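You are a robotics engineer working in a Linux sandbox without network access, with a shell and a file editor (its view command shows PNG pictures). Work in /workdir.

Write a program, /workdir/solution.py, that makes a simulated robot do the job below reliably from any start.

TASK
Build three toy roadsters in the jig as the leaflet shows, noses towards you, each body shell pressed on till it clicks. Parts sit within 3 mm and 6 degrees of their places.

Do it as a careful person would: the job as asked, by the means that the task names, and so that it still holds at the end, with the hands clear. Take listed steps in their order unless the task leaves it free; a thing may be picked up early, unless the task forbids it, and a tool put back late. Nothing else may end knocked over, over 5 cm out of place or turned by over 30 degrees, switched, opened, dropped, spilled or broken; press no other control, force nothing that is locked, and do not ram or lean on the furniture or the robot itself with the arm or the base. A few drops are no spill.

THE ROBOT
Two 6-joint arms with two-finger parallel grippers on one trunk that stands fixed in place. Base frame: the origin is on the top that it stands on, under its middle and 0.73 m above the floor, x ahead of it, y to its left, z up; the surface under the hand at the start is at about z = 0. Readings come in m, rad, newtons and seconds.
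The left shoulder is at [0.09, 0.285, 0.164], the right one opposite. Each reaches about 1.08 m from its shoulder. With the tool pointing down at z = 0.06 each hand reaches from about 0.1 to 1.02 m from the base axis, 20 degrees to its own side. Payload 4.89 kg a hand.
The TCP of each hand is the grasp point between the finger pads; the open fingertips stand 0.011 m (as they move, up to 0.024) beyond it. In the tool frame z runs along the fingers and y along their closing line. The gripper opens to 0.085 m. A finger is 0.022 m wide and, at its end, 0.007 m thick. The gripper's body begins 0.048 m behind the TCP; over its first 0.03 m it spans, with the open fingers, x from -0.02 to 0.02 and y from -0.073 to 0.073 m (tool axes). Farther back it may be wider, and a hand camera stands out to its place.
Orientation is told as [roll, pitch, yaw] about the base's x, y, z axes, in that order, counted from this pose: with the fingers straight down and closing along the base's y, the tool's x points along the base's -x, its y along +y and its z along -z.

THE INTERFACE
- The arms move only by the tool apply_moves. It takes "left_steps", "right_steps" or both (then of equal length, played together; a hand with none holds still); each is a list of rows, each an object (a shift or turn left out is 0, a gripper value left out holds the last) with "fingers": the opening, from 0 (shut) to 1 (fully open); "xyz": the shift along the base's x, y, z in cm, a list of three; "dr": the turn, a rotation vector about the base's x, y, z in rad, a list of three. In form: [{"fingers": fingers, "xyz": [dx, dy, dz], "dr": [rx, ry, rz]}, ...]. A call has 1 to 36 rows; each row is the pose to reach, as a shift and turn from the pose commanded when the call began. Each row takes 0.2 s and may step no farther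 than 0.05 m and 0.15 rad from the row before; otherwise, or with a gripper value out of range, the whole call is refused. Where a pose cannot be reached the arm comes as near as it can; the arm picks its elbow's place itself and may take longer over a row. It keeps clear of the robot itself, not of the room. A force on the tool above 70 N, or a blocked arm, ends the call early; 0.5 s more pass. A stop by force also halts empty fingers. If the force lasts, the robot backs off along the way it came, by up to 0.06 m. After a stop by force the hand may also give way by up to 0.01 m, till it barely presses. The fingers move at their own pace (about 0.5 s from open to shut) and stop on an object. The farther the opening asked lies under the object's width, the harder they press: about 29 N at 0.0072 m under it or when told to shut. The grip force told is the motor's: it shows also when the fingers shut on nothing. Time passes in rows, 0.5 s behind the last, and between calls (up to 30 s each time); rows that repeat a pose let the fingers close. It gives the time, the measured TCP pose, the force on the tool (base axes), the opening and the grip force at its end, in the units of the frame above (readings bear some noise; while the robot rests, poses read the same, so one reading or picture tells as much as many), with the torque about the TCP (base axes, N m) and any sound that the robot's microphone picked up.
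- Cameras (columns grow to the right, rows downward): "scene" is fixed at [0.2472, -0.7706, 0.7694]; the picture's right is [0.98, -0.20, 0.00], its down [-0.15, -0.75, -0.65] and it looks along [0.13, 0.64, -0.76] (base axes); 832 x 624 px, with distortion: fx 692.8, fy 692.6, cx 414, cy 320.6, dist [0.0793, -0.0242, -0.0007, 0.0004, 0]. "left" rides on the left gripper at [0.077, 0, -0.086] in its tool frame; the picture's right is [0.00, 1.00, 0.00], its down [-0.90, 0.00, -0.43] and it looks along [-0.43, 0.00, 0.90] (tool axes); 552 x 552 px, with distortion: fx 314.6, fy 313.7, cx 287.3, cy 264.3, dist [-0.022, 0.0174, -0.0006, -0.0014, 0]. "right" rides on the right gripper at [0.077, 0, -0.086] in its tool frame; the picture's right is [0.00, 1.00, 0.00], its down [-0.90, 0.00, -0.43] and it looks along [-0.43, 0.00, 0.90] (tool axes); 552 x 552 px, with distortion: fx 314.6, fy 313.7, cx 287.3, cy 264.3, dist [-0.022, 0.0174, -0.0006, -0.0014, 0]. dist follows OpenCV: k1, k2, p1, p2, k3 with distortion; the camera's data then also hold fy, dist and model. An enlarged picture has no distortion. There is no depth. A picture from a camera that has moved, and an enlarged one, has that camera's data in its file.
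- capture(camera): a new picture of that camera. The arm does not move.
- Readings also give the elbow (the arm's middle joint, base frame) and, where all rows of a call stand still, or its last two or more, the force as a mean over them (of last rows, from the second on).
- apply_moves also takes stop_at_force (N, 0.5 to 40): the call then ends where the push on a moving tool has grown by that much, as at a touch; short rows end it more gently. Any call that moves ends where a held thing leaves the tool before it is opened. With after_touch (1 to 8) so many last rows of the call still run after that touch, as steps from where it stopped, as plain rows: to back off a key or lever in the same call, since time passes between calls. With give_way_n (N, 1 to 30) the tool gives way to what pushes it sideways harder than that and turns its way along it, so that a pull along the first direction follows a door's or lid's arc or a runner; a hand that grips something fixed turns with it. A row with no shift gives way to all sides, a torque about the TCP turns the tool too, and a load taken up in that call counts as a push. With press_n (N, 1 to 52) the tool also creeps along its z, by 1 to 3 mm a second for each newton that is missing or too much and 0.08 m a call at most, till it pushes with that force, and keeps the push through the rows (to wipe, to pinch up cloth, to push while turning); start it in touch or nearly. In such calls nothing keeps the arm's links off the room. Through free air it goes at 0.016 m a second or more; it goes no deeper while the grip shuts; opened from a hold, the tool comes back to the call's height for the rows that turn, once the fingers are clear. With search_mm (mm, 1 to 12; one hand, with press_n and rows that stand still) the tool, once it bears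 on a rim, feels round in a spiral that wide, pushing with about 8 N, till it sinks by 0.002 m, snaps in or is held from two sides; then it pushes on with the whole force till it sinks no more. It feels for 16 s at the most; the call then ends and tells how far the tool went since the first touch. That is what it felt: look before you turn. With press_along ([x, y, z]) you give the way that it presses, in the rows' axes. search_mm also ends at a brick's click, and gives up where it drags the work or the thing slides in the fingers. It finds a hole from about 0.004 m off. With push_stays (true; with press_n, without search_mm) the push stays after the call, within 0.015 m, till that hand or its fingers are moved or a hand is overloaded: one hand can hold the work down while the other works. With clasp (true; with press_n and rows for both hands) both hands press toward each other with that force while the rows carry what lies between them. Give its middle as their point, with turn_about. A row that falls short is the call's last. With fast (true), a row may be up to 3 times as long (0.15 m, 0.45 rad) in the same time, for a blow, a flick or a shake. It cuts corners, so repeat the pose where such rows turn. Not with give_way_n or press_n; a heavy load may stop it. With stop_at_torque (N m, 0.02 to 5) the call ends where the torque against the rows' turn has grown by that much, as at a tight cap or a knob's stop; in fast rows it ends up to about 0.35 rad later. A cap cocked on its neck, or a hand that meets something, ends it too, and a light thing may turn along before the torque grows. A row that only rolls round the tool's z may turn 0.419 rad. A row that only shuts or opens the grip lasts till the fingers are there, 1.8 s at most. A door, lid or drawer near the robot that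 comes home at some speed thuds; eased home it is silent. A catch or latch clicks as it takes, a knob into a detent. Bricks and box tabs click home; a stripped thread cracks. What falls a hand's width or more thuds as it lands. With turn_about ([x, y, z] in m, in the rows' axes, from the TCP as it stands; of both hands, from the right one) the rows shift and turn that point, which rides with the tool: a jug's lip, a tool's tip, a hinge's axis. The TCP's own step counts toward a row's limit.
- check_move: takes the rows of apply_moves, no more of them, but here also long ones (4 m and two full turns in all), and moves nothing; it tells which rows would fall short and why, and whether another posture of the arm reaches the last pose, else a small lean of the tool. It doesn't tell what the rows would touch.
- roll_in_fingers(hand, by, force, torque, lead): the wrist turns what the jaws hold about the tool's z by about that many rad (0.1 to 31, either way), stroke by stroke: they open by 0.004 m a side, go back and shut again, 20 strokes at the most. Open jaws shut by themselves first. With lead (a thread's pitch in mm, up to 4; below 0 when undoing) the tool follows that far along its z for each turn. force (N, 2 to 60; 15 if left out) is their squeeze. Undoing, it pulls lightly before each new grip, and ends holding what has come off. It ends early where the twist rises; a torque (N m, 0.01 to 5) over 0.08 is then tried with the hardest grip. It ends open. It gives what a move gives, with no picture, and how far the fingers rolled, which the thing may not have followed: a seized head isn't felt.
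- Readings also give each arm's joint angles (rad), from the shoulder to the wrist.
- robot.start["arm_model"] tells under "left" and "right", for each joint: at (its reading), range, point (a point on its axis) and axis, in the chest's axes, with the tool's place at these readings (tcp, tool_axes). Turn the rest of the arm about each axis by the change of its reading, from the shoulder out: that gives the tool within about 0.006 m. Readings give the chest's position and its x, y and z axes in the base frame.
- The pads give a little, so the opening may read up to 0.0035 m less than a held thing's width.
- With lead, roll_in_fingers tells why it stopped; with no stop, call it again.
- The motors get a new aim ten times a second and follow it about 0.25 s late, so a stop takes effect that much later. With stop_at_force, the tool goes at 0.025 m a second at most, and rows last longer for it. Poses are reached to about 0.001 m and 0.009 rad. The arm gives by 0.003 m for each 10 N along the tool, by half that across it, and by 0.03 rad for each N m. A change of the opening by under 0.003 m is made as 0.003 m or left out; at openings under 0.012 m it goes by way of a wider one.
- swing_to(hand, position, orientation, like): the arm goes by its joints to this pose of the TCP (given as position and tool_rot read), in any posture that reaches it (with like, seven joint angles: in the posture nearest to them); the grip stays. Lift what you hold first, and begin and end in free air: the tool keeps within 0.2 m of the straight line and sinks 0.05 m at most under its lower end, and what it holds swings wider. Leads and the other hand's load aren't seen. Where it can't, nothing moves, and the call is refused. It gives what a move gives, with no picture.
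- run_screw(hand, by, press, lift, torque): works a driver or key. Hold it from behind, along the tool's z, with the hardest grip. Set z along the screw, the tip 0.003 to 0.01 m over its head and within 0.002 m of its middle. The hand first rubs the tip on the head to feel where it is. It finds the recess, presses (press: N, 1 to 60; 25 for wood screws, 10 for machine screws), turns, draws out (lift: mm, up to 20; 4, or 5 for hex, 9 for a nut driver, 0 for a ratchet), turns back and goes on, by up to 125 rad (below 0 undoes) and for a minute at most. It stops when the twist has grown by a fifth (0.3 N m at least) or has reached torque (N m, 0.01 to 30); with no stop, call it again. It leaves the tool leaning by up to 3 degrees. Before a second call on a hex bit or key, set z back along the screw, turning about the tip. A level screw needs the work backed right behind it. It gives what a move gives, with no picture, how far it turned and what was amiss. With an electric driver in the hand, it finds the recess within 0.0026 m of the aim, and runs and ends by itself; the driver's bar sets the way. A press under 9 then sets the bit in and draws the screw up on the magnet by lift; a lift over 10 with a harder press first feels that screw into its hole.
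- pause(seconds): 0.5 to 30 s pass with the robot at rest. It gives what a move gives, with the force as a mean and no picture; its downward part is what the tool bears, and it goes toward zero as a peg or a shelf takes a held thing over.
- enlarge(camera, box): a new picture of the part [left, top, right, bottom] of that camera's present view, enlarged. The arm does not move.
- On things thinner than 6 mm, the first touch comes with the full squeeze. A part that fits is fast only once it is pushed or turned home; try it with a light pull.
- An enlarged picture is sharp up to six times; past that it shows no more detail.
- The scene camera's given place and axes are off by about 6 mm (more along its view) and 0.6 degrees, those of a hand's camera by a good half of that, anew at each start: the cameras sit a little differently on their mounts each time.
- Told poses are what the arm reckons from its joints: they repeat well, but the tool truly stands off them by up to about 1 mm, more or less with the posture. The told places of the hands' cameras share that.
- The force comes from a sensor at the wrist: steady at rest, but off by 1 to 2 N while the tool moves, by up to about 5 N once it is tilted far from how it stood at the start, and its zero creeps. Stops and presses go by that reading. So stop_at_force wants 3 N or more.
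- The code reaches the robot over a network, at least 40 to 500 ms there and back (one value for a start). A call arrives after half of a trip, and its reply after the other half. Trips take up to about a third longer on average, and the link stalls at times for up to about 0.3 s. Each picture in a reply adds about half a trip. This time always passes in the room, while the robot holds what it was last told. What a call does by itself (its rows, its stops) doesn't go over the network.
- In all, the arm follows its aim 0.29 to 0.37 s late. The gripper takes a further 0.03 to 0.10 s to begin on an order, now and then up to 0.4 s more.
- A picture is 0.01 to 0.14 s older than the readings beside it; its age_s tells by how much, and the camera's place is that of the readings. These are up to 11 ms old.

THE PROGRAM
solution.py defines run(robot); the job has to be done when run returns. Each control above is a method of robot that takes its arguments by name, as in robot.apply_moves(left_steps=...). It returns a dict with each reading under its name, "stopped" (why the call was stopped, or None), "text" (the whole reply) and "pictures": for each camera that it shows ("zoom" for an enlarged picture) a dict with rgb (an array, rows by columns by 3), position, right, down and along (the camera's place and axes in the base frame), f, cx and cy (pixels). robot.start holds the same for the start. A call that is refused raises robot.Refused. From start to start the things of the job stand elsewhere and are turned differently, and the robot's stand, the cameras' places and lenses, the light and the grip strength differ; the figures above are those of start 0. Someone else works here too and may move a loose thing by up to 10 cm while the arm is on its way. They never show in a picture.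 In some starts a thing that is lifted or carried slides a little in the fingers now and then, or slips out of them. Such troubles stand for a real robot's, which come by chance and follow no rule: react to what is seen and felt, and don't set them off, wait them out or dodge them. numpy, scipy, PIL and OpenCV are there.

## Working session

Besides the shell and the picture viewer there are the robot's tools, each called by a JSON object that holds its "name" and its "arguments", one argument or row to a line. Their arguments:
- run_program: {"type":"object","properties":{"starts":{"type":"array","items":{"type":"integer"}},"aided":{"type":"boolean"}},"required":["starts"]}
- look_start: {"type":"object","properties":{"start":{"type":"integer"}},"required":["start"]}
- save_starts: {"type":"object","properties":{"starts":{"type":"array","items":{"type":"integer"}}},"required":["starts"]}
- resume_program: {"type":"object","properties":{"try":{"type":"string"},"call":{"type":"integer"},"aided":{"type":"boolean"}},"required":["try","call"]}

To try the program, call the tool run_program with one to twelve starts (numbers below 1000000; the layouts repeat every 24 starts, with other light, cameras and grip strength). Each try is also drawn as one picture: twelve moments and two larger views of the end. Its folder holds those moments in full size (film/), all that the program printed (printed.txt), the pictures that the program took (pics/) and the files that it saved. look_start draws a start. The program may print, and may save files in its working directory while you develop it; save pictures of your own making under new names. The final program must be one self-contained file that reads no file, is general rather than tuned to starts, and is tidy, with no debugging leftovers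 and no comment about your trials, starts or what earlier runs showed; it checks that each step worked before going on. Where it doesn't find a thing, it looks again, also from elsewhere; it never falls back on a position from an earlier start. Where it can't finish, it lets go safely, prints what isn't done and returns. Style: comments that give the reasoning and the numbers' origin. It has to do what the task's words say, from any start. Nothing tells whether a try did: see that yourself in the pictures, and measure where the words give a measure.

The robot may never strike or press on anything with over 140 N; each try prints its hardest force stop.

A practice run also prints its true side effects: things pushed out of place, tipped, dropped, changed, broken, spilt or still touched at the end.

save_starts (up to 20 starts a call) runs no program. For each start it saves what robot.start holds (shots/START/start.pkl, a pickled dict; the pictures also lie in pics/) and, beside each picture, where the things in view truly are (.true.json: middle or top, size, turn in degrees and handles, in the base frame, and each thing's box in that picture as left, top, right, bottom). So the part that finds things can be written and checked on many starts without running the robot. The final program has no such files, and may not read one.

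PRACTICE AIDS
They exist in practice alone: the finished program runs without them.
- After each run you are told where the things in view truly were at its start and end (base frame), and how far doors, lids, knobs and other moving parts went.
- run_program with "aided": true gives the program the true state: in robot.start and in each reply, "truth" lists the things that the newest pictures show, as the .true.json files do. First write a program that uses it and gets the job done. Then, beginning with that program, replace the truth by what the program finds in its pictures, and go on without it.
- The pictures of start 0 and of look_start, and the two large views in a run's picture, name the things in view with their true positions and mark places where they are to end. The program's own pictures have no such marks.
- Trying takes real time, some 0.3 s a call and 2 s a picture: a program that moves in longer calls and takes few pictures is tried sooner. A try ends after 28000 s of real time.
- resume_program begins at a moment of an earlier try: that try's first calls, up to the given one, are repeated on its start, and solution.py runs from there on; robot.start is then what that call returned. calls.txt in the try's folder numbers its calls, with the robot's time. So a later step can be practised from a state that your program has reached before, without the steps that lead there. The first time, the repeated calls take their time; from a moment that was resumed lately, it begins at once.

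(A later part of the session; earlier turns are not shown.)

```bash
cd /workdir; ls; ls w w/src; wc -l w/src/*; cat w/build.sh w/dev.py; cat w/src/10_geometry.py w/src/20_models.py
```

```text
pics
runs
shots
solution.py
start0
w
w:
a.png
b.png
build.sh
dev.py
fit2.py
fitshape.py
lg.sh
lib0.py
m0.png
m1.png
m2.png
m3.png
mont.py
off.py
ortho.py
probe.py
src
t1.py
t2.py
t3.py
t4.py
t5.py
t6.py

w/src:
10_geometry.py
20_models.py
30_vision.py
40_arm.py
50_bench.py
60_finding.py
70_handling.py
  154 w/src/10_geometry.py
  161 w/src/20_models.py
  241 w/src/30_vision.py
  169 w/src/40_arm.py
   98 w/src/50_bench.py
  128 w/src/60_finding.py
  188 w/src/70_handling.py
 1139 total
#!/bin/bash
cd /workdir
if [ "$1" = final ]; then cat w/src/*.py | grep -v '^ *note(' > solution.py; else cat w/src/*.py w/dev.py "$@" > solution.py; fi
python3 -c "import solution" && rm -rf __pycache__


import pickle, time
np.set_printoptions(suppress=True, precision=2, linewidth=200)
_LOG = []
_T0 = time.time()
def six(p):
    return np.concatenate([p[:3, 3] / MM, rotation_vector(p) / DEG])
def note(tag, view, things, *rest):
    n = len(_LOG)
    sup = [round(float(view.support([t], [o for o in things if o is not t])), 2) for t in things] if view is not None else ''
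    print(f'[{n} {time.time() - _T0:.0f}s] {tag}', sup, *[np.round(r, 2) if isinstance(r, float) else r for r in rest])
    entry = dict(tag=tag, things=[(t.kind.name if t.kind else 'jig' if t.shape is JIG else 'leaflet', t.pose.copy()) for t in things])
    if view is not None:
        entry.update(f=view.f, centre=view.centre, tool=view.hand.pose, camera=view.camera, gap=view.gap, pic=view.pic)
    _LOG.append(entry)
    pickle.dump(_LOG, open('log.pkl', 'wb'))
_look = Arm.look
_PICS = [0]
def _look2(self, *a, **k):
    v = _look(self, *a, **k)
    v.gap, v.pic = self.gap, _PICS[0]
    _PICS[0] += 1
    return v
Arm.look = _look2
import collections
import functools
import itertools
import operator

import cv2
import numpy as np
from scipy.optimize import least_squares
from scipy.spatial import ConvexHull
from scipy.spatial.transform import Rotation

MM = 1e-3
DEG = np.pi / 180


# ---------------------------------------------------------------- poses (4 x 4 matrices)

def shift(x=0.0, y=0.0, z=0.0):
    pose = np.eye(4)
    pose[:3, 3] = x, y, z
    return pose


def turn(x=0.0, y=0.0, z=0.0):
    """A pure rotation, given as a rotation vector."""
    pose = np.eye(4)
    pose[:3, :3] = cv2.Rodrigues(np.array([x, y, z], float))[0]
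    return pose


def inverse(pose):
    return np.linalg.inv(pose)


def apply(pose, points):
    return np.asarray(points) @ pose[:3, :3].T + pose[:3, 3]


def nudge(x):
    """The pose that shifts by x[:3] and turns by x[3:]."""
    return shift(*x[:3]) @ turn(*x[3:])


def rotation_vector(pose):
    return Rotation.from_matrix(pose[:3, :3]).as_rotvec()


def heading(pose):
    """The turn about the vertical, read from the y axis, which a lean about y leaves alone."""
    return np.arctan2(-pose[0, 1], pose[1, 1])


def wrap(angle):
    return (angle + np.pi) % (2 * np.pi) - np.pi


def unit(vectors):
    return vectors / (np.linalg.norm(vectors, axis=-1, keepdims=True) + 1e-12)


# ---------------------------------------------------------------- shapes

def box(x0, x1, y0, y1, z0, z1):
    return prism("z", z0, z1, [(x0, y0), (x1, y0), (x1, y1), (x0, y1)])


def prism(axis, start, end, profile):
    """A convex profile (in the two other axes) drawn out along an axis."""
    return np.array([np.insert(np.array(profile, float), "xyz".index(axis), level, axis=1)
                     for level in (start, end)])


def circle(a, b, radius, corners=16):
    angles = np.arange(corners) * 2 * np.pi / corners
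    return np.stack([a + radius * np.cos(angles), b + radius * np.sin(angles)], axis=1)


def mirrored(axes, *items):
    """The items together with their mirror images along each of the named axes."""
    items = [np.array(item, float) for item in items]
    for axis in axes:
        items += [item * np.where(np.arange(3) == "xyz".index(axis), -1, 1) for item in items]
    return items


class Shape:
    """A thing as points along its edges, and as convex blocks that hide what is behind them.

    It is built from lofts (stacks of rings with equally many corners, mm) and from lines on its
    surface (corners in mm, and the way the surface faces there).
    """

    def __init__(self, lofts, lines=(), spacing=1.5, skin=0.15):
        edges, self.blocks = [], []
        for rings in lofts:
            edges.append(self._edges_of(rings))
            for pair in zip(rings, rings[1:]):
                planes = ConvexHull(np.concatenate(pair)).equations
                planes = planes[np.unique(planes.round(2), axis=0, return_index=True)[1]]
                # Blocks are a skin smaller than the thing, so they do not hide their own edges.
                self.blocks.append((planes[:, :3], (planes[:, 3] + skin) * MM))
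        for corners, facing in lines:
            edges.append([(a, b, facing, (0, 0, 0)) for a, b in zip(corners, corners[1:])])
        self.edges = np.concatenate(edges)
        a, b = self.edges[:, 0], self.edges[:, 1]
        lengths = np.linalg.norm(b - a, axis=1)
        counts = np.ceil(lengths / spacing).astype(int)
        self.edge_of = index = np.repeat(np.arange(len(a)), counts)
        self.share = np.concatenate([(np.arange(n) + 0.5) / n for n in counts if n])[:, None]
        self.points = (a[index] + self.share * (b - a)[index]) * MM
        self.tangents = unit(b - a)[index]
        self.weights = lengths[index] / counts[index] / spacing
        self.faces = self.edges[index, 2:]
        self.corners = np.concatenate([rings.reshape(-1, 3) for rings in lofts]) * MM
        self.middle = (self.corners.min(0) + self.corners.max(0)) / 2
        self.radius = np.linalg.norm(self.corners - self.middle, axis=1).max()

    @staticmethod
    def _edges_of(rings):
        """Each edge of a loft as its two ends and the normals of the two faces that meet there."""
        following = np.roll(rings, -1, axis=1)
        centres = rings.mean(1)
        sides = unit(np.cross(following[1:] - rings[:-1], rings[1:] - following[:-1]))
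        sides *= np.sign(np.sum(sides * (rings[:-1] - centres[:-1, None])))
        caps = unit(np.cross(rings, following).sum(1)[[0, -1]])
        caps *= np.sign(np.sum(caps * (centres[[0, -1]] - centres[[1, -2]]), axis=1))[:, None]
        caps = np.broadcast_to(caps[:, None], (2,) + rings.shape[1:])
        bands = np.concatenate([caps[:1], sides, caps[1:]])
        around = np.stack([rings, following, bands[:-1], bands[1:]], axis=2)
        along = np.stack([rings[:-1], rings[1:], sides, np.roll(sides, 1, axis=1)], axis=2)
        return np.concatenate([around.reshape(-1, 4, 3), along.reshape(-1, 4, 3)])

    def hides(self, eye, points):
        """For each point, whether a block lies between it and the eye (in the shape's frame)."""
        hidden = np.zeros(len(points), bool)
        for normals, offsets in self.blocks:
            height = points @ normals.T + offsets
            rise = normals @ eye + offsets - height + 1e-12
            crossing = -height / rise
            enters = np.where(rise < 0, crossing, 0.0).max(1)
            leaves = np.where(rise > 0, crossing, 1.0).min(1)
            hidden |= np.maximum(enters, 0.0) < np.minimum(leaves, 1.0)
        return hidden

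    def outline(self, eye, at_most=5000):
        """The indices of the points that the eye sees on a contour or on a surface line."""
        front = np.einsum("nfk,nk->nf", self.faces, eye - self.points) > 0
        index = np.flatnonzero(front[:, 0] != front[:, 1])
        index = index[::len(index) // at_most + 1]
        return index[~self.hides(eye, self.points[index])]

    def distance(self, points):
        """A lower bound of each point's distance from the shape; below zero inside it."""
        return np.min([(points @ normals.T + offsets).max(1) for normals, offsets in self.blocks], 0)


# ---------------------------------------------------------------- the things of the job
# Sizes are in mm, measured on the things. Each frame has x from nose to tail, z up, and its origin
# under the middle (for the axle: in the middle of its rod, which lies along y).

NEST_PITCH = 88     # from one nest of the jig to the next
BOARD_TOP = 6       # the jig's board
NEST_TOP = 14       # the pedestal that a chassis lies on
FLOOR = 2.8         # the chassis's floor, on which axles and tub lie
AXLE_X = 33         # the axle slots, either side of the middle
WHEEL_RADIUS = 9
ROD_RADIUS = 1.2
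RACK_FLOOR = 4      # the bottom of the grooves in the axle rack


def jig_shape():
    def stop(inner, outer):
        lead_in = np.sign(inner)
        return [(inner, BOARD_TOP), (outer, BOARD_TOP), (outer, 15.8), (inner + lead_in, 15.8),
                (inner, 14.5)]

    nest = [box(-49.9, 49.9, -11.8, 11.8, BOARD_TOP, NEST_TOP),
            prism("y", -10, 10, stop(51.6, 57.5)), prism("y", -10, 10, stop(-53.6, -59.5)),
            *mirrored("y", prism("x", -12, 12, stop(18.5, 23)))]
    screws = [prism("z", BOARD_TOP, 7, circle(x, 126.2, 3.8, 12)) for x in (-50.3, 59.9)]
    return Shape([box(-79.3, 69.4, -134.3, 134.3, 0, BOARD_TOP), *mirrored("y", *screws),
                  *[block + [0, k * NEST_PITCH, 0] for k in (-1, 0, 1) for block in nest]],
                 spacing=2.5)


def chassis_shape():
    plate = [(50.9, -14.7), (50.9, 14.7), (-43.2, 14.7), (-50.9, 8.8), (-50.9, -8.8), (-43.2, -14.7)]
    rib = [(1.8, FLOOR), (6, FLOOR), (6, 9.8), (5.2, 10.8), (3.4, 10.8), (1.8, 8.8)]
    ribs = [prism("y", -12.9, 12.9, [(AXLE_X + side * x, z) for x, z in rib]) for side in (-1, 1)]
    post = prism("z", FLOOR, 13.6, circle(44.5, 0, 3.4, 12))
    sill = box(-21.9, 21.9, 14.8, 18, 0, 9.7)
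    bumper = box(-52.3, -50.4, -6.6, 6.6, FLOOR, 4.8)
    return Shape([prism("z", 0, FLOOR, plate), *mirrored("x", *ribs, post), *mirrored("y", sill),
                  bumper])


def axle_shape():
    wheel = prism("y", 16.2, 22.7, circle(0, 0, 8.85, 20))
    return Shape([*mirrored("y", wheel), prism("y", -16.2, 16.2, circle(0, 0, ROD_RADIUS, 8))])


def tub_shape():
    tab = box(24.4, 38.5, -7, 7, 8.1, 9.6)
    backrest = box(12.1, 16.1, 1.7, 12, 17.7, 25.1)
    dashboard = box(-13.4, -9.8, -12.7, 12.7, 17.7, 20.1)
    return Shape([box(-26.3, 26.3, -14, 14, 0, 8.4), box(-13.8, 16.5, -13.5, 13.5, 8.4, 17.7),
                  *mirrored("x", tab), *mirrored("y", backrest), dashboard])


@functools.cache
def shell_shape(squeeze=1.0):
    """The hollow shell gives in a grip: all of it narrows, by the factor `squeeze`."""
    stations = np.array([  # x, half width, height, and how far the foot lies ahead of the top
        (-56.7, 14.5, 13.9, 1.3), (-54.4, 17.8, 14.9, 0), (-50.9, 20.1, 16, 0), (-43, 22.75, 17.8, 0),
        (-33, 23.15, 19.2, 0), (-18, 22.15, 20.2, 0), (0, 21.8, 20.1, 0), (18, 22.3, 20.5, 0),
        (33, 23.15, 21.1, 0), (46, 22.65, 20.2, 0), (54, 20.6, 18.9, 0), (56.5, 15.8, 15.2, 0.5)])
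    half = [(1, 0), (0.998, 0.44), (0.98, 0.7), (0.91, 0.92), (0.45, 0.998)]
    section = half + [(0, 1)] + [(-y, z) for y, z in reversed(half)]
    body = np.array([[(x - ahead * (1 - z), width * y, height * z) for y, z in section]
                     for x, width, height, ahead in stations])
    screen = prism("y", -15.8, 15.8, [(-19.9, 20.25), (-18.5, 20.25), (-15.2, 28.4), (-16.55, 28.4)])
    stripe = [(-56.5, 0, 14.2), (-56.5, 3.05, 14.2), (-50.9, 3.05, 16.5), (-43, 3.05, 18.3),
              (-33, 3.05, 19.6), (-21, 3.05, 20.4)]
    cockpit = [(-15, 15, 20), (18.5, 15, 20.55), (18.5, 0, 21.1)]
    arch = [(x, 23, z) for x, z in circle(AXLE_X, 2.1, 10.5)[:9]]
    lines = [(line, (0, 0, 1)) for line in mirrored("y", stripe, cockpit)]
    lines += [(line, (0, np.sign(line[0, 1]), 0)) for line in mirrored("xy", arch)]
    scale = (1, squeeze, 1)
    return Shape([body * scale, screen * scale], [(line * scale, facing) for line, facing in lines],
                 skin=0.5)


def leaflet_shape():
    """An A3 card that leans back on a prop; the origin is the middle of its front edge."""
    return Shape([prism("y", -210, 210, [(0, 0), (193, 0), (137, 264)])], spacing=8)


def stand_shape():
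    """The foot, the clamp and the mast that stand between the two arms, with a little to spare."""
    return Shape([prism("z", 0, 60, circle(0, 0, 60, 12)), box(-130, 65, -35, 35, 0, 120),
                  box(-250, 10, -25, 25, 0, 800)], spacing=50)


def pedestal_shape():
    """The column that an arm turns on."""
    return Shape([prism("z", 0, 25, circle(0, 0, 78)), prism("z", 0, 230, circle(0, 0, 64))],
                 spacing=50)


def tip_reach(gap):
    """How far the fingertips stand beyond the TCP; measured by touching the table at these gaps."""
    return np.interp(gap / MM, (0, 28, 36, 46, 60, 70, 85), (24.3, 23.8, 23.3, 21.8, 19, 16.2, 11.2)) * MM


@functools.cache
def hand_shape(gap_mm):
    """Pads, finger links and palm in the tool frame, at an opening in whole mm."""
    y, tip = gap_mm / 2, tip_reach(gap_mm * MM) / MM
    pad = box(-11, 11, y, y + 7.5, tip - 38, tip)
    bracket = prism("x", -9, 9, [(y + 7, tip - 12), (y + 12, tip - 18), (y + 16, tip - 38),
                                 (y + 7, tip - 38)])
    links = prism("x", -20, 20, [(y + 2, tip - 38), (y + 18, tip - 38), (y + 34, tip - 58),
                                 (max(y + 30, 66), -80), (2, -80), (2, -52)])
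    return Shape(mirrored("y", pad, bracket, links), spacing=4, skin=-0.8)


class Thing:
    """A shape at a pose in the base frame; a part of a roadster also has its kind."""

    def __init__(self, shape, pose, kind=None):
        self.shape, self.pose, self.kind = shape, pose, kind
        self.merit = 0.0    # how well it matched the picture that it was found in

    @property
    def middle(self):
        return apply(self.pose, self.shape.middle)

    @property
    def corners(self):
        return apply(self.pose, self.shape.corners)

    def at(self, pose):
        return Thing(self.shape, pose, self.kind)

    def distance(self, points):
        return self.shape.distance(apply(inverse(self.pose), points))

    def hides(self, eye, points):
        back = inverse(self.pose)
        return self.shape.hides(apply(back, eye), apply(back, points))


class Kind:
    """A kind of part, and how it is gripped (across y) and put in. Lengths are given in mm."""

    def __init__(self, name, shape, seats, width, tips, entry):
        self.name, self.shape = name, shape
        self.seats = [shift(x * MM, 0, z * MM) for x, z in seats]   # on the chassis; its own: the nest
        self.width = width * MM     # between the gripped faces
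        self.tips = tips * MM       # the height on the part that the fingertips reach down to
        self.entry = entry * MM     # from this far above its seat, it still touches nothing

    def at(self, pose):
        return Thing(self.shape, pose, self)


JIG, LEAFLET = jig_shape(), leaflet_shape()
# The tips stay over 1 mm clear of what stands beside the part: the jig's side stops (chassis), the
# ridges of the rack (axle), the chassis's sills (tub).
CHASSIS = Kind("chassis", chassis_shape(), [(-0.8, NEST_TOP)], width=36, tips=3.2, entry=5)
AXLE = Kind("wheel axle", axle_shape(), [(x, FLOOR + ROD_RADIUS) for x in (AXLE_X, -AXLE_X)],
            width=45.5, tips=-4.5, entry=11)
TUB = Kind("seat tub", tub_shape(), [(0, FLOOR)], width=27, tips=9, entry=11)
SHELL = Kind("body shell", shell_shape(), [(0, 2)], width=43.6, tips=4, entry=29)
KINDS = CHASSIS, AXLE, TUB, SHELL   # in the leaflet's order
```

```bash
cd /workdir; cat w/src/30_vision.py w/src/40_arm.py
```

```text
# ---------------------------------------------------------------- seeing
# Things are found by their edges, not by their shade: glare can make the black chassis as bright
# as the table, and shadow can make the tub as dark.

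EDGE_FLOOR = 1.5    # grey levels per pixel; a camera's grain stays below this after smoothing
TILE = 0.12
MERIT = operator.attrgetter("merit")


def edge_field(image, blur):
    """Per pixel, the squared colour gradient as a vector at twice its angle.

    Doubling the angle makes dark-to-light and light-to-dark alike, so an edge's strength across a
    given normal is a dot product with `doubled(normal)`.
    """
    image = cv2.GaussianBlur(image, (0, 0), blur)
    gx, gy = (cv2.Sobel(image, -1, dx, 1 - dx, scale=1 / 8) for dx in (1, 0))
    return np.dstack([(gx * gx - gy * gy).mean(2), (2 * gx * gy).mean(2)])


def doubled(normals):
    x, y = normals.T
    return np.stack([x * x - y * y, 2 * x * y], axis=1).astype(np.float32)


def balanced(normals, weights):
    """Weights that sum to 1 and give all directions an equal say.

    A long part's sides match wherever it is along them; its few cross edges must count as much.
    """
    moments = normals.T @ (normals * weights[:, None]) / weights.sum() + 0.02 * np.eye(2)
    weights = weights * np.einsum("ni,ij,nj->n", normals, np.linalg.inv(moments), normals)
    return weights / weights.sum()


def sample(image, pixels):
    return cv2.remap(image, pixels.astype(np.float32), None, cv2.INTER_LINEAR)


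class View:
    """An enlarged (so undistorted) picture from a hand's camera, and where it was taken from."""

    def __init__(self, picture, hand, mount):
        self.rgb = picture["rgb"]
        self.f, self.centre = picture["f"], np.array([picture["cx"], picture["cy"]], np.float32)
        self.hand = hand
        self.camera = hand.pose @ mount
        self.eye = self.camera[:3, 3]
        self.ground = self.eye - self.camera[:3, 2] * self.eye[2] / self.camera[2, 2]
        # The square root lifts the faint edges within dark parts.
        self.image = np.sqrt(self.rgb.astype(np.float32) * 255)
        self.field = edge_field(self.image, 0.9)

    def pixels(self, seen):
        """Where points that are given in the camera's frame appear."""
        return self.centre + self.f * seen[..., :2] / np.maximum(seen[..., 2:], 0.01)

    def project(self, points):
        return self.pixels(apply(inverse(self.camera), points))

    def normals(self, points, tangents):
        along = unit(self.project(points + 1e-4 * tangents) - self.project(points))
        return along[:, ::-1] * [1, -1]

    def scale(self, point):
        """Pixels per metre at that point."""
        return self.f / max((point - self.eye) @ self.camera[:3, 2], 0.05)

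    def shows(self, points, screens=()):
        """Which points are within the picture and behind neither the hand nor any of the screens."""
        pixels = self.project(points)
        shown = ((pixels > 3) & (pixels < np.array(self.rgb.shape[1::-1]) - 4)).all(1)
        for screen in (self.hand, *screens):
            shown[shown] = ~screen.hides(self.eye, points[shown])
        return shown

    def outline(self, things, screens=()):
        """Points, tangents and weights of the contours of the things that should be in sight."""
        found = []
        for thing in things:
            shape = thing.shape
            index = shape.outline(apply(inverse(thing.pose), self.eye))
            others = [other for other in (*things, *screens) if other is not thing]
            index = index[self.shows(apply(thing.pose, shape.points[index]), others)]
            found.append((apply(thing.pose, shape.points[index]),
                          shape.tangents[index] @ thing.pose[:3, :3].T, shape.weights[index]))
        return [np.concatenate(column) for column in zip(*found)]

    def share(self, thing, screens=()):
        """How much of the thing's contour is in sight."""
        whole = thing.shape.outline(apply(inverse(thing.pose), self.eye))
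        return len(self.outline([thing], screens)[0]) / max(len(whole), 1)

    def nearest_edges(self, points, tangents, reach):
        """For each contour point: its normal, and the offset (px) and strength of an edge along it."""
        normals = self.normals(points, tangents)
        span = max(3, int(reach * self.scale(points.mean(0))))
        steps = np.arange(-span, span + 1)
        across = sample(self.field, self.project(points)[:, None] + steps[:, None] * normals[:, None])
        profile = np.sqrt(np.maximum(np.einsum("nsk,nk->ns", across, doubled(normals)), 0))
        before, here, after = profile[:, :-2], profile[:, 1:-1], profile[:, 2:]
        peaks = np.where((here > before) & (here >= after) & (here > EDGE_FLOOR), here, 0)
        best = np.arange(len(points)), (peaks * np.exp(-1.5 * (steps[1:-1] / span) ** 2)).argmax(1)
        vertex = 0.5 * (before - after)[best] / np.minimum((before - 2 * here + after)[best], -1e-6)
        return normals, steps[1:-1][best[1]] + np.clip(vertex, -1, 1), peaks[best]

    def support(self, things, screens=()):
        """The share of the things' contours that lies on an edge of the picture, to 0.3 mm or a pixel."""
        points, tangents, weights = self.outline(things, screens)
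        if weights.sum() < 20:
            return 0.0
        normals, offsets, strengths = self.nearest_edges(points, tangents, 0.7 * MM)
        near = np.exp(-0.5 * (offsets / max(0.9, 0.3 * MM * self.scale(points.mean(0)))) ** 2)
        return np.average(near * np.minimum(strengths / (2 * EDGE_FLOOR), 1),
                          weights=balanced(normals, weights))

    def coarse_field(self, point, step):
        """An edge field in which all edges count alike and are about a step wide, and its zoom."""
        size = self.image.shape[1]
        zoom = round(size * min(1.0, 2.5 / (step * self.scale(point)))) / size
        small = cv2.resize(self.image, None, fx=zoom, fy=zoom, interpolation=cv2.INTER_AREA)
        field = edge_field(small, 0.7)
        field /= np.linalg.norm(field, axis=2, keepdims=True) + (3 * EDGE_FLOOR) ** 2
        return cv2.GaussianBlur(field, (0, 0), 0.7), zoom


def spread(x, y, z, roll, pitch, yaw):
    """How far a pose may be off, in mm and degrees."""
    return np.array([x * MM, y * MM, z * MM, roll * DEG, pitch * DEG, yaw * DEG])


def align(views, things, frame, doubt, reaches, screens=()):
    """The rigid motion that lays the things' contours on the edges in the views.

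    `doubt` is the motion's expected size along and about the axes of `frame`. Edges are sought
    within each of the `reaches` (mm) in turn; far ones count less, so clutter does not pull.
    """
    x = np.zeros(6)

    def motion(x):
        return frame @ nudge(x) @ inverse(frame)

    for reach in reaches:
        moved = [thing.at(motion(x) @ thing.pose) for thing in things]
        probes = [motion(x + 1e-5 * axis) @ inverse(motion(x)) for axis in np.eye(6)]
        hessian, gradient = np.diag(doubt ** -2.0), -x / doubt ** 2
        for view in views:
            points, tangents, weights = view.outline(moved, screens)
            if len(points) < 10:
                continue
            normals, offsets, strengths = view.nearest_edges(points, tangents, reach * MM)
            pixels = view.project(points)
            slopes = np.stack([((view.project(apply(probe, points)) - pixels) * normals).sum(1) / 1e-5
                               for probe in probes], axis=1)
            noise = max(0.6, 0.4 * reach * MM * view.scale(points.mean(0)))
            weights = weights * np.minimum(strengths / (4 * EDGE_FLOOR), 1) / (noise ** 2 + offsets ** 2)
            # Neighbouring points err alike: about six of them are worth one measurement.
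            hessian += slopes.T @ (slopes * weights[:, None]) / 6
            gradient += slopes.T @ (weights * offsets) / 6
        x += np.linalg.solve(hessian, gradient)
    return motion(x)


def sweep(view, shape, poses, shifts, step, screens=()):
    """How well the shape matches at each of the poses (rows), moved by each shift (columns)."""
    field, zoom = view.coarse_field(poses[0][:3, 3], step)
    moves = (shifts @ view.camera[:3, :3]).astype(np.float32)[:, None]
    scores = np.zeros((len(poses), len(shifts)))
    for row, pose in zip(scores, poses):
        index = shape.outline(apply(inverse(pose), view.eye), at_most=160)
        for screen in screens:
            index = index[~screen.hides(view.eye, apply(pose, shape.points[index]))]
        if len(index) < 10:
            continue
        points = apply(pose, shape.points[index])
        normals = view.normals(points, shape.tangents[index] @ pose[:3, :3].T)
        pixels = view.pixels(apply(inverse(view.camera), points).astype(np.float32) + moves)
        weights = balanced(normals, shape.weights[index])[:, None]
        met = sample(field, (pixels + 0.5) * zoom - 0.5)
        row[:] = met.reshape(len(shifts), -1) @ (doubled(normals) * weights).astype(np.float32).ravel()
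    return scores


def grid(half_x, half_y, step):
    """Level shifts that cover a rectangle."""
    xs, ys = (np.arange(-round(half / step), round(half / step) + 1) * step for half in (half_x, half_y))
    return np.array([(x, y, 0.0) for x in xs for y in ys])


def turned(pose, angle):
    """The pose, turned about the vertical through its origin."""
    return shift(*pose[:3, 3]) @ turn(z=angle) @ shift(*-pose[:3, 3]) @ pose


def best_matches(view, shape, poses, shifts, step, count=1, screens=()):
    """The (score, pose) of the best few matches of a sweep that are not the same match again."""
    scores = sweep(view, shape, poses, shifts, step, screens)
    matches = []
    for flat in np.argsort(-scores, axis=None)[:60 * count]:
        row, column = np.unravel_index(flat, scores.shape)
        pose = shift(*shifts[column]) @ poses[row]
        if all(np.linalg.norm(apply(pose - other, shape.corners), axis=1).max() > 3 * step
               for _, other in matches):
            matches.append((scores[row, column], pose))
            if len(matches) == count:
                break
    return matches


def best_fit(view, thing, poses, shifts, step, doubt, screens=(), count=4):
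    """The thing where it fits best: the best matches of a sweep, each aligned, judged by support."""
    fits = []
    for _, pose in best_matches(view, thing.shape, poses, shifts, step, count, screens):
        reaches = np.geomspace(1.5 * step / MM, 0.6, 7)
        fit = thing.at(align([view], [thing.at(pose)], pose, doubt, reaches, screens) @ pose)
        fit.merit = view.support([fit], screens)
        fits.append(fit)
    return max(fits, key=MERIT)


def scan(view, shape, poses, step, screens, count):
    """Matches of the shape, in any of the poses about the origin, wherever the view shows the table.

    It goes tile by tile: within a tile, the same edges of the shape are its contour.
    """
    field, zoom = view.coarse_field(view.ground, step)
    width = shape.radius / 4 * view.scale(view.ground) * zoom
    busy = cv2.GaussianBlur(np.linalg.norm(field, axis=2), (0, 0), width)
    matches = []
    for centre in grid(0.36, 0.6, TILE) + [0.33, 0, 0]:
        shifts = grid(TILE / 2, TILE / 2, step)
        shifts = shifts[view.shows(centre + shifts, screens)]
        if len(shifts):
            # Bare table has next to no edges, and is not worth the time.
            shifts = shifts[sample(busy, view.project(centre + shifts)[None] * zoom)[0] > 0.06]
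        if len(shifts):
            matches += best_matches(view, shape, [shift(*centre) @ pose for pose in poses], shifts,
                                    step, count)
    return sorted(matches, key=lambda match: -match[0])


# ---------------------------------------------------------------- the arms

TOOL_DOWN = np.diag([-1.0, 1.0, -1.0, 1.0])
WIDE_OPEN = 0.085
# Link lengths from robot.start["arm_model"]: upper arm, forearm, the wrist's offset to the side and
# ahead, and wrist to TCP; then the last joint's range, less 0.1 rad.
UPPER_ARM, FOREARM, WRIST_ASIDE, WRIST_AHEAD, TOOL_LENGTH = 0.425, 0.392, 0.134, 0.1, 0.242
ROLL_LIMIT = 2.95
SHOULDER_RADIUS = 0.085     # check_move keeps the wrist (radius 0.06) 0.14 from its middle
# Balls (x, y, z, radius in the tool frame) round fingers, knuckles, palm, camera and wrist.
CAMERA_BALL = np.array([0.08, 0, -0.098, 0.035])
HAND_BALLS = np.array([(0, 0.03, 0, 0.02), (0, -0.03, 0, 0.02), (0, 0.047, -0.055, 0.026),
                       (0, -0.047, -0.055, 0.026), (0, 0, -0.11, 0.045), CAMERA_BALL,
                       (0, 0, -0.17, 0.05), (0, 0, -TOOL_LENGTH, 0.06)])
ROW_SHIFT, ROW_TURN, ROWS_PER_CALL = 0.045, 0.14, 36    # just inside the limits of apply_moves

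Posture = collections.namedtuple("Posture", "yaw stretch balls shoulder")


def tool_pose(position, yaw=0.0, lean=0.0):
    """Fingers down, turned by yaw and leant about their closing line; lean > 0 lifts the camera."""
    return shift(*position) @ turn(z=yaw) @ turn(y=lean) @ TOOL_DOWN


def difference(pose, origin):
    """The shift and the rotation vector, in base axes, that lead from origin to pose."""
    return np.concatenate([pose[:3, 3] - origin[:3, 3], rotation_vector(pose @ inverse(origin))])


def displaced(pose, change):
    """The inverse of `difference`."""
    return shift(*pose[:3, 3] + change[:3]) @ turn(*change[3:]) @ shift(*-pose[:3, 3]) @ pose


class Arm:
    """One arm with its gripper and camera."""

    def __init__(self, robot, name):
        self.robot, self.name = robot, name
        self.base = np.add(robot.start["chest position"], robot.start["arm_model"][name]["point"][0])
        self.side = np.sign(self.base[1])
        self.read(robot.start)
        self.aim = self.pose
        self.lens = robot.start["pictures"][name]
        # The told mount looks 25.5 degrees inwards; the true one is found by `calibrate`.
        self.told_mount = shift(0.077, 0, -0.086) @ turn(y=-25.5 * DEG) @ turn(z=90 * DEG)
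        self.mount = self.told_mount
        # Folded beside the stand, with the shoulder turned away from the parts.
        self.rest = tool_pose((-0.05, 0.2 * self.side, 0.38), -1.5 * self.side)

    def read(self, reply):
        self.reply = reply
        self.pose = shift(*reply[self.name + "_position"])
        self.pose[:3, :3] = Rotation.from_euler("xyz", reply[self.name + "_tool_rot"]).as_matrix()
        self.pose = self.pose @ TOOL_DOWN
        self.gap = reply[self.name + "_finger_gap"]

    @property
    def resting(self):
        return np.allclose(self.pose, self.rest, atol=0.03)

    def posture(self, pose):
        """The arm at a tool pose, elbow up, or None if out of reach.

        Gives the hand's yaw as the joints wind it, the distance from shoulder to wrist, balls round
        hand and wrist, and the shoulder's place.
        """
        down = pose[:3, 2]
        wrist = pose[:3, 3] - TOOL_LENGTH * down - self.base
        radius = np.hypot(*wrist[:2])
        if radius < WRIST_ASIDE + 0.02:
            return None
        swing = np.arctan2(wrist[1], wrist[0]) + self.side * np.arcsin(WRIST_ASIDE / radius)
        across = np.array([-np.sin(swing), np.cos(swing), 0.0])
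        ahead = unit(np.cross(down, across))
        roll = np.arctan2(np.cross(ahead, pose[:3, 0]) @ down, -ahead @ pose[:3, 0])
        shoulder = -self.side * WRIST_ASIDE * across
        joint = wrist - WRIST_AHEAD * ahead
        stretch = np.linalg.norm(joint - shoulder)
        if abs(roll) > ROLL_LIMIT or stretch > UPPER_ARM + FOREARM - 0.008:
            return None
        balls = np.vstack([np.column_stack([apply(pose, HAND_BALLS[:, :3]), HAND_BALLS[:, 3]]),
                           (*self.base + joint, 0.06), (*self.base + joint - shoulder, 0.06)])
        yaw = swing + roll + wrap(heading(pose) - swing - roll)
        return Posture(yaw, stretch, balls, self.base + shoulder)

    def line(self, start, end, pace=ROW_SHIFT):
        """Rows along a straight line, turning the way round that the last joint allows."""
        ends = [self.posture(pose) for pose in (start, end)]
        yaws = [heading(start), heading(start) + wrap(heading(end) - heading(start))]
        if all(ends):
            yaws = [posture.yaw for posture in ends]
        a, b = (np.concatenate([pose[:3, 3], [yaw], rotation_vector(turn(z=-yaw) @ pose @ TOOL_DOWN)])
                for pose, yaw in zip((start, end), yaws))
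        rows = int(max(np.linalg.norm((b - a)[:3]) / pace, np.linalg.norm((b - a)[3:]) / ROW_TURN)) + 1
        return [shift(*x[:3]) @ turn(z=x[3]) @ turn(*x[4:]) @ TOOL_DOWN
                for x in np.linspace(a, b, rows + 1)[1:]]

    def way(self, *stops, pace=ROW_SHIFT):
        """Rows through the stops; each is held for a row, or the lagging arm would cut the corner."""
        rows, start = [], self.aim
        for stop in stops:
            if stop is stops[-1] or not np.allclose(stop, start, atol=1e-3):
                rows += self.line(start, stop, pace) + [stop]
                start = stop
        return rows

    def steps(self, poses, gap=None):
        changes = [difference(pose, self.aim) for pose in poses]
        for before, change in zip(changes, changes[1:]):
            # Past half a turn a rotation vector flips over, which would read as a jump.
            if np.linalg.norm(change[3:] - before[3:]) > np.pi:
                change[3:] -= 2 * np.pi * unit(change[3:])
        fingers = {} if gap is None else {"fingers": float(min(gap / WIDE_OPEN, 1.0))}
        return {self.name + "_steps": [{"xyz": (100 * change[:3]).tolist(), "dr": change[3:].tolist(),
                                        **fingers} for change in changes]}

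    def reaches(self, poses):
        """Whether the robot itself finds that it can follow these rows."""
        picked = poses[::-1][::len(poses) // ROWS_PER_CALL + 1][::-1]
        try:
            return "fall short" not in self.robot.check_move(**self.steps(picked))["text"]
        except self.robot.Refused:
            return False

    def follow(self, poses, gap=None, **options):
        """Play the rows; gives why they were stopped, or None."""
        for first in range(0, len(poses), ROWS_PER_CALL):
            rows = poses[first:first + ROWS_PER_CALL]
            self.read(self.robot.apply_moves(**self.steps(rows, gap), **options))
            # Rows count from the commanded pose, which is not told. The arm settles within 0.5 mm
            # and 0.005 rad of it, so only a greater miss shows that the command itself has changed.
            miss = difference(self.pose, rows[-1])
            changed = np.abs(miss) > [0.8 * MM] * 3 + [0.01] * 3
            self.aim = displaced(rows[-1], np.where(changed, miss, 0.2 * miss))
            if self.reply["stopped"]:
                break
        return self.reply["stopped"]

    def move(self, *stops, gap=None, pace=ROW_SHIFT):
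        return self.follow(self.way(*stops, pace=pace), gap)

    def feel(self, goal, force):
        """Go slowly to the goal; gives whether a touch of that force ended the move."""
        return bool(self.follow(self.way(goal, pace=2 * MM), stop_at_force=force))

    def set_gap(self, gap):
        self.follow([self.aim] * 3, gap)

    def look(self, points=None):
        """A view of the whole picture, or one that is enlarged to just hold the points."""
        size = self.lens["rgb"].shape[0]
        box = [0, 0, size, size]
        if points is not None:
            seen = apply(inverse(self.pose @ self.mount), points)
            pixels = self.lens["f"] * seen[:, :2] / np.maximum(seen[:, 2:], 0.02)
            pixels = np.clip(pixels + (self.lens["cx"], self.lens["cy"]), 0, size)
            # A sixth of the picture is the smallest box that still gains detail.
            side = int(np.clip(np.ptp(pixels, axis=0).max() + 20, size / 6, size))
            corner = np.clip((pixels.min(0) + pixels.max(0) - side) / 2, 0, size - side).astype(int)
            box = [*corner.tolist(), *(corner + side).tolist()]
        picture = self.robot.enlarge(camera=self.name, box=box)["pictures"]["zoom"]
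        # The camera's axes are told with more digits than the tool's angles.
        axes = np.column_stack([picture["right"], picture["down"], picture["along"]])
        tool = self.pose.copy()
        tool[:3, :3] = Rotation.from_matrix(axes @ self.told_mount[:3, :3].T).as_matrix()
        return View(picture, Thing(hand_shape(round(self.gap / MM)), tool), self.mount)
```

```bash
cd /workdir; cat w/src/50_bench.py w/src/60_finding.py
```

```text
# ---------------------------------------------------------------- getting about

OVER_ALL = 0.33     # a TCP height at which the fingertips clear the leaflet, the tallest thing
MIDDLE = np.array([0.29, 0.0, 0.0])     # of the stretch of table that both arms reach well


class Trouble(Exception):
    """A step did not work; the message says which."""


def raised(pose, height):
    """The pose, lifted to that height if it is lower."""
    return shift(z=max(height - pose[2, 3], 0.0)) @ pose


class Bench:
    """What is known to stand on the table, and the arms' ways over it. One arm works at a time."""

    def __init__(self, robot):
        self.arms = [Arm(robot, name) for name in ("right", "left")]
        self.fixtures = [Thing(stand_shape(), np.eye(4))]
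        self.fixtures += [Thing(pedestal_shape(), shift(*arm.base[:2])) for arm in self.arms]
        self.assembly = []      # the jig, then the parts that are in it
        self.loose = []

    def nearest_first(self, point):
        return sorted(self.arms, key=lambda arm: np.linalg.norm(arm.base - point))

    def room(self, arm, pose):
        """How far hand and wrist are from the tall things and the arm's own shoulder."""
        posture = arm.posture(pose)
        if posture is None:
            return -np.inf
        centres, radii = posture.balls[:, :3], posture.balls[:, 3]
        distances = [thing.distance(centres) for thing in self.fixtures]
        distances.append(np.linalg.norm(centres - posture.shoulder, axis=1) - SHOULDER_RADIUS)
        return (np.min(distances, axis=0) - radii).min()

    def routes(self, arm, start, goal, height):
        """Lists of stops that lead up, across and down to the goal in free air; short ones first."""
        for level in (height, height + 0.1, OVER_ALL):
            up, over = raised(start, level), raised(goal, level)
            direct = arm.line(up, over)
            hub = np.array([MIDDLE[0], 0.1 * arm.side, max(up[2, 3], over[2, 3])])
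            halfway = direct[len(direct) // 2]
            for via in ([], [shift(*hub - halfway[:3, 3]) @ halfway], [tool_pose(hub)]):
                stops = [up, *via, over, goal]
                rows = [row for a, b in zip([start] + stops, stops) for row in arm.line(a, b)]
                least = min(0.0, self.room(arm, start))
                if all(self.room(arm, row) >= least - MM for row in rows):
                    yield stops

    def make_way(self, arm):
        """Fold the other arm away."""
        for other in self.arms:
            if other is not arm:
                self.park(other)

    def park(self, arm):
        if not arm.resting and not self.go(arm, arm.rest):
            raise Trouble(f"the {arm.name} arm finds no way to its rest")

    def go(self, arm, goal, height=0.1, gap=None, onward=()):
        """Take the hand to the goal, crossing at that height or more; gives whether there is a way.

        It does not set out unless it could go on from there to the `onward` poses.
        """
        if self.room(arm, goal) < 0:
            return False
        for stops in itertools.islice(self.routes(arm, arm.aim, goal, height), 4):
            rows = arm.way(*stops)
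            if arm.reaches(arm.way(*stops, *onward)):
                stopped = arm.follow(rows, gap)
                if stopped:
                    raise Trouble(f"the {arm.name} arm was stopped: {stopped}")
                return True
        return False

    def face(self, arm, point, distance, yaws=(0, 45, -45, 90, -90), leans=(15, 30, 0, -15)):
        """Aim the arm's camera at the point; gives whether one of these turns and leans allows it."""
        for yaw, lean in itertools.product(yaws, leans):
            pose = tool_pose((0, 0, 0), -arm.side * yaw * DEG, lean * DEG)
            # The middle of what the fingers leave free lies 12 degrees above the optical axis.
            target = apply(pose @ arm.mount @ turn(x=12 * DEG), (0, 0, distance))
            pose = shift(*point - target) @ pose
            if self.room(arm, pose) > 0.015 and self.go(arm, pose, gap=WIDE_OPEN):
                return True
        return False

    def view_of(self, place, distance=0.32):
        """A whole picture of a place, or None. From 0.32 m it shows 0.5 by 0.3 m at 1 px per mm."""
        for arm in self.nearest_first(place):
            self.make_way(arm)
            if self.face(arm, place, distance):
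                return arm.look()
        return None


# ---------------------------------------------------------------- finding

# Places that together show the table within reach, then the same ground again from between them.
SURVEY = [np.array([x, y, 0.0]) for x, y in (
    (0.2, -0.3), (0.41, -0.3), (0.2, 0.3), (0.43, 0.3), (0.2, 0), (0.45, 0), (0.3, -0.5), (0.3, 0.5),
    (0.12, -0.18), (0.12, 0.18), (0.56, 0.2), (0.54, 0.45))]
SURE = 0.45     # the merit that true parts reach in a survey, and clutter does not


def find_large(view, shape, step, screens):
    """The best match of a large thing that faces the robot within 45 degrees, or None."""
    poses = [turn(z=angle) for angle in np.arange(-45 * DEG, 45 * DEG, step / shape.radius)]
    found = []
    for score, pose in scan(view, shape, poses, step, screens, 2)[:8]:
        thing = Thing(shape, pose)
        # The camera's mount is not yet known, which shows as an error in height and tilt.
        motion = align([view], [thing], pose, spread(8, 8, 8, 1, 1, 3), (6, 5, 4, 3, 2, 1.5), screens)
        thing.pose = motion @ pose
        # Two edges of a wall fit a corner of the leaflet well, so it counts how much of it is seen.
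        thing.merit = view.support([thing], screens) * min(1.0, 1.5 * view.share(thing, screens))
        found.append(thing)
    return max((thing for thing in found if thing.merit > SURE), key=MERIT, default=None)


def find_leaflet(bench):
    """Note where the leaflet stands, looking from above it, so that the hands can keep off it."""
    for arm in bench.arms:
        arm.move(raised(arm.aim, OVER_ALL))
    for y, lean in ((0.25, -10), (0.12, -20), (0.4, -5)):
        found = []
        for arm in bench.arms:
            if bench.go(arm, tool_pose((0.3, y * arm.side, 0.38), 0, lean * DEG), OVER_ALL, WIDE_OPEN):
                view = arm.look()
                found.append(find_large(view, LEAFLET, 8 * MM, bench.fixtures))
                note("leaflet", view, [t for t in found[-1:] if t], found[-1] and (found[-1].merit, six(found[-1].pose)))
        if any(found):
            bench.fixtures.append(max(filter(None, found), key=MERIT))
            return
    raise Trouble("the leaflet is not in sight, so the hands cannot be kept off it")


def find_jig(bench):
    for place in (MIDDLE, *SURVEY):
        view = bench.view_of(place)
        jig = view and find_large(view, JIG, 4 * MM, bench.fixtures)
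        if jig:
            note("jig", view, [jig], jig.merit, six(jig.pose))
            bench.assembly.append(jig)
            return
    raise Trouble("the jig is not in sight")


def calibrate(bench, arm):
    """Find the camera's true mount, and the jig's place, from views of the jig from several sides.

    The told mount is up to a centimetre off, and the parts have less than 1 mm of play.
    """
    bench.make_way(arm)
    jig = bench.assembly[0]
    guess = np.concatenate([np.zeros(6), jig.pose[:2, 3], [heading(jig.pose)]])
    doubt = np.concatenate([spread(3, 3, 6, 0.4, 0.4, 0.4), [5 * MM, 5 * MM, DEG]])
    sightings = []

    def unpack(x):
        return arm.told_mount @ nudge(x[:6]), shift(*x[6:8]) @ turn(z=x[8])

    def misses(x):
        mount, pose = unpack(x)
        errors = [(view.pixels(apply(inverse(view.hand.pose @ mount) @ pose, points)) - pixels)
                  / view.scale(jig.middle) / MM for view, points, pixels in sightings]
        return np.concatenate([np.concatenate(errors).ravel(), (x - guess) / doubt])

    # Turning the hand tells the mount's error from the jig's; the last three are spares.
    for yaw, lean, distance in ((0, 20, 0.24), (0, -10, 0.17), (90, 0, 0.19), (170, 0, 0.18),
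                                (130, 15, 0.22), (50, 10, 0.2), (-30, 0, 0.2)):
        if not bench.face(arm, jig.middle, distance, (yaw, yaw - 30), (lean, lean + 15)):
            continue
        view = arm.look(apply(jig.pose, grid(0.06, 0.1, 0.02)))
        poses = [shift(*depth * MM * view.camera[:3, 2]) @ turned(jig.pose, angle * DEG)
                 for depth in range(-20, 21, 4) for angle in (-1, 0, 1)]
        seen = best_fit(view, jig, poses, grid(0.016, 0.016, 2 * MM), 2.5 * MM, spread(6, 6, 6, 2, 2, 2))
        note("calibrate", view, [seen])
        if seen.merit > 0.7:
            points = view.outline([seen])[0][::5]
            sightings.append((view, apply(inverse(seen.pose), points), view.project(points)))
            arm.mount, jig.pose = unpack(least_squares(misses, guess, x_scale=MM).x)
        if len(sightings) == 4:
            note("mount", None, [], arm.name, six(inverse(arm.told_mount) @ arm.mount), six(jig.pose), np.sqrt(np.mean(least_squares(misses, guess, x_scale=MM).fun ** 2)))
            return
    raise Trouble(f"the {arm.name} camera does not see the jig from enough sides")


def parts_in(view, kind, screens):
    """The likely parts of a kind that stand upright on the table (or lie in the rack) in a view."""
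    lying = shift(z=(WHEEL_RADIUS + RACK_FLOOR - 1) * MM) if kind is AXLE else np.eye(4)
    poses = [turn(z=angle * DEG) @ lying for angle in range(0, 180 if kind is AXLE else 360, 6)]
    for score, pose in scan(view, kind.shape, poses, 3 * MM, screens, 3 * len(kind.seats))[:20]:
        if score > 0.25:
            part = kind.at(pose)
            part.pose = align([view], [part], pose, spread(4, 4, 2, 0.3, 0.3, 5), (3, 3, 2, 1.5)) @ pose
            part.merit = (score + view.support([part])) / 2
            if part.merit > 0.8 * SURE:
                yield part


def overlap(one, other):
    return any((a.distance(apply(b.pose, b.shape.points[::3])) < 0.5 * MM).mean() > 0.05
               for a, b in ((one, other), (other, one))
               if np.linalg.norm(a.middle - b.middle) < a.shape.radius + b.shape.radius)


def survey(bench, place, kinds):
    """Look at a place, and keep the best matches of each kind, as many as are not yet in the jig."""
    view = bench.view_of(place)
    if view is None:
        return
    found = [part for kind in kinds for part in parts_in(view, kind, bench.fixtures + bench.assembly)]
    kept = []
    # An axle's few edges also fit a piece of any larger part, so the larger ones choose first.
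    for part in sorted(bench.loose + found, key=lambda part: 0.15 * (part.kind is AXLE) - part.merit):
        others = kept + bench.assembly
        if (sum(other.kind is part.kind for other in others) < 3 * len(part.kind.seats)
                and not any(overlap(part, other) for other in others)):
            kept.append(part)
    bench.loose = kept
    note("survey", view, kept, [(p.kind.name[-4:], round(p.merit, 2)) for p in kept])
```

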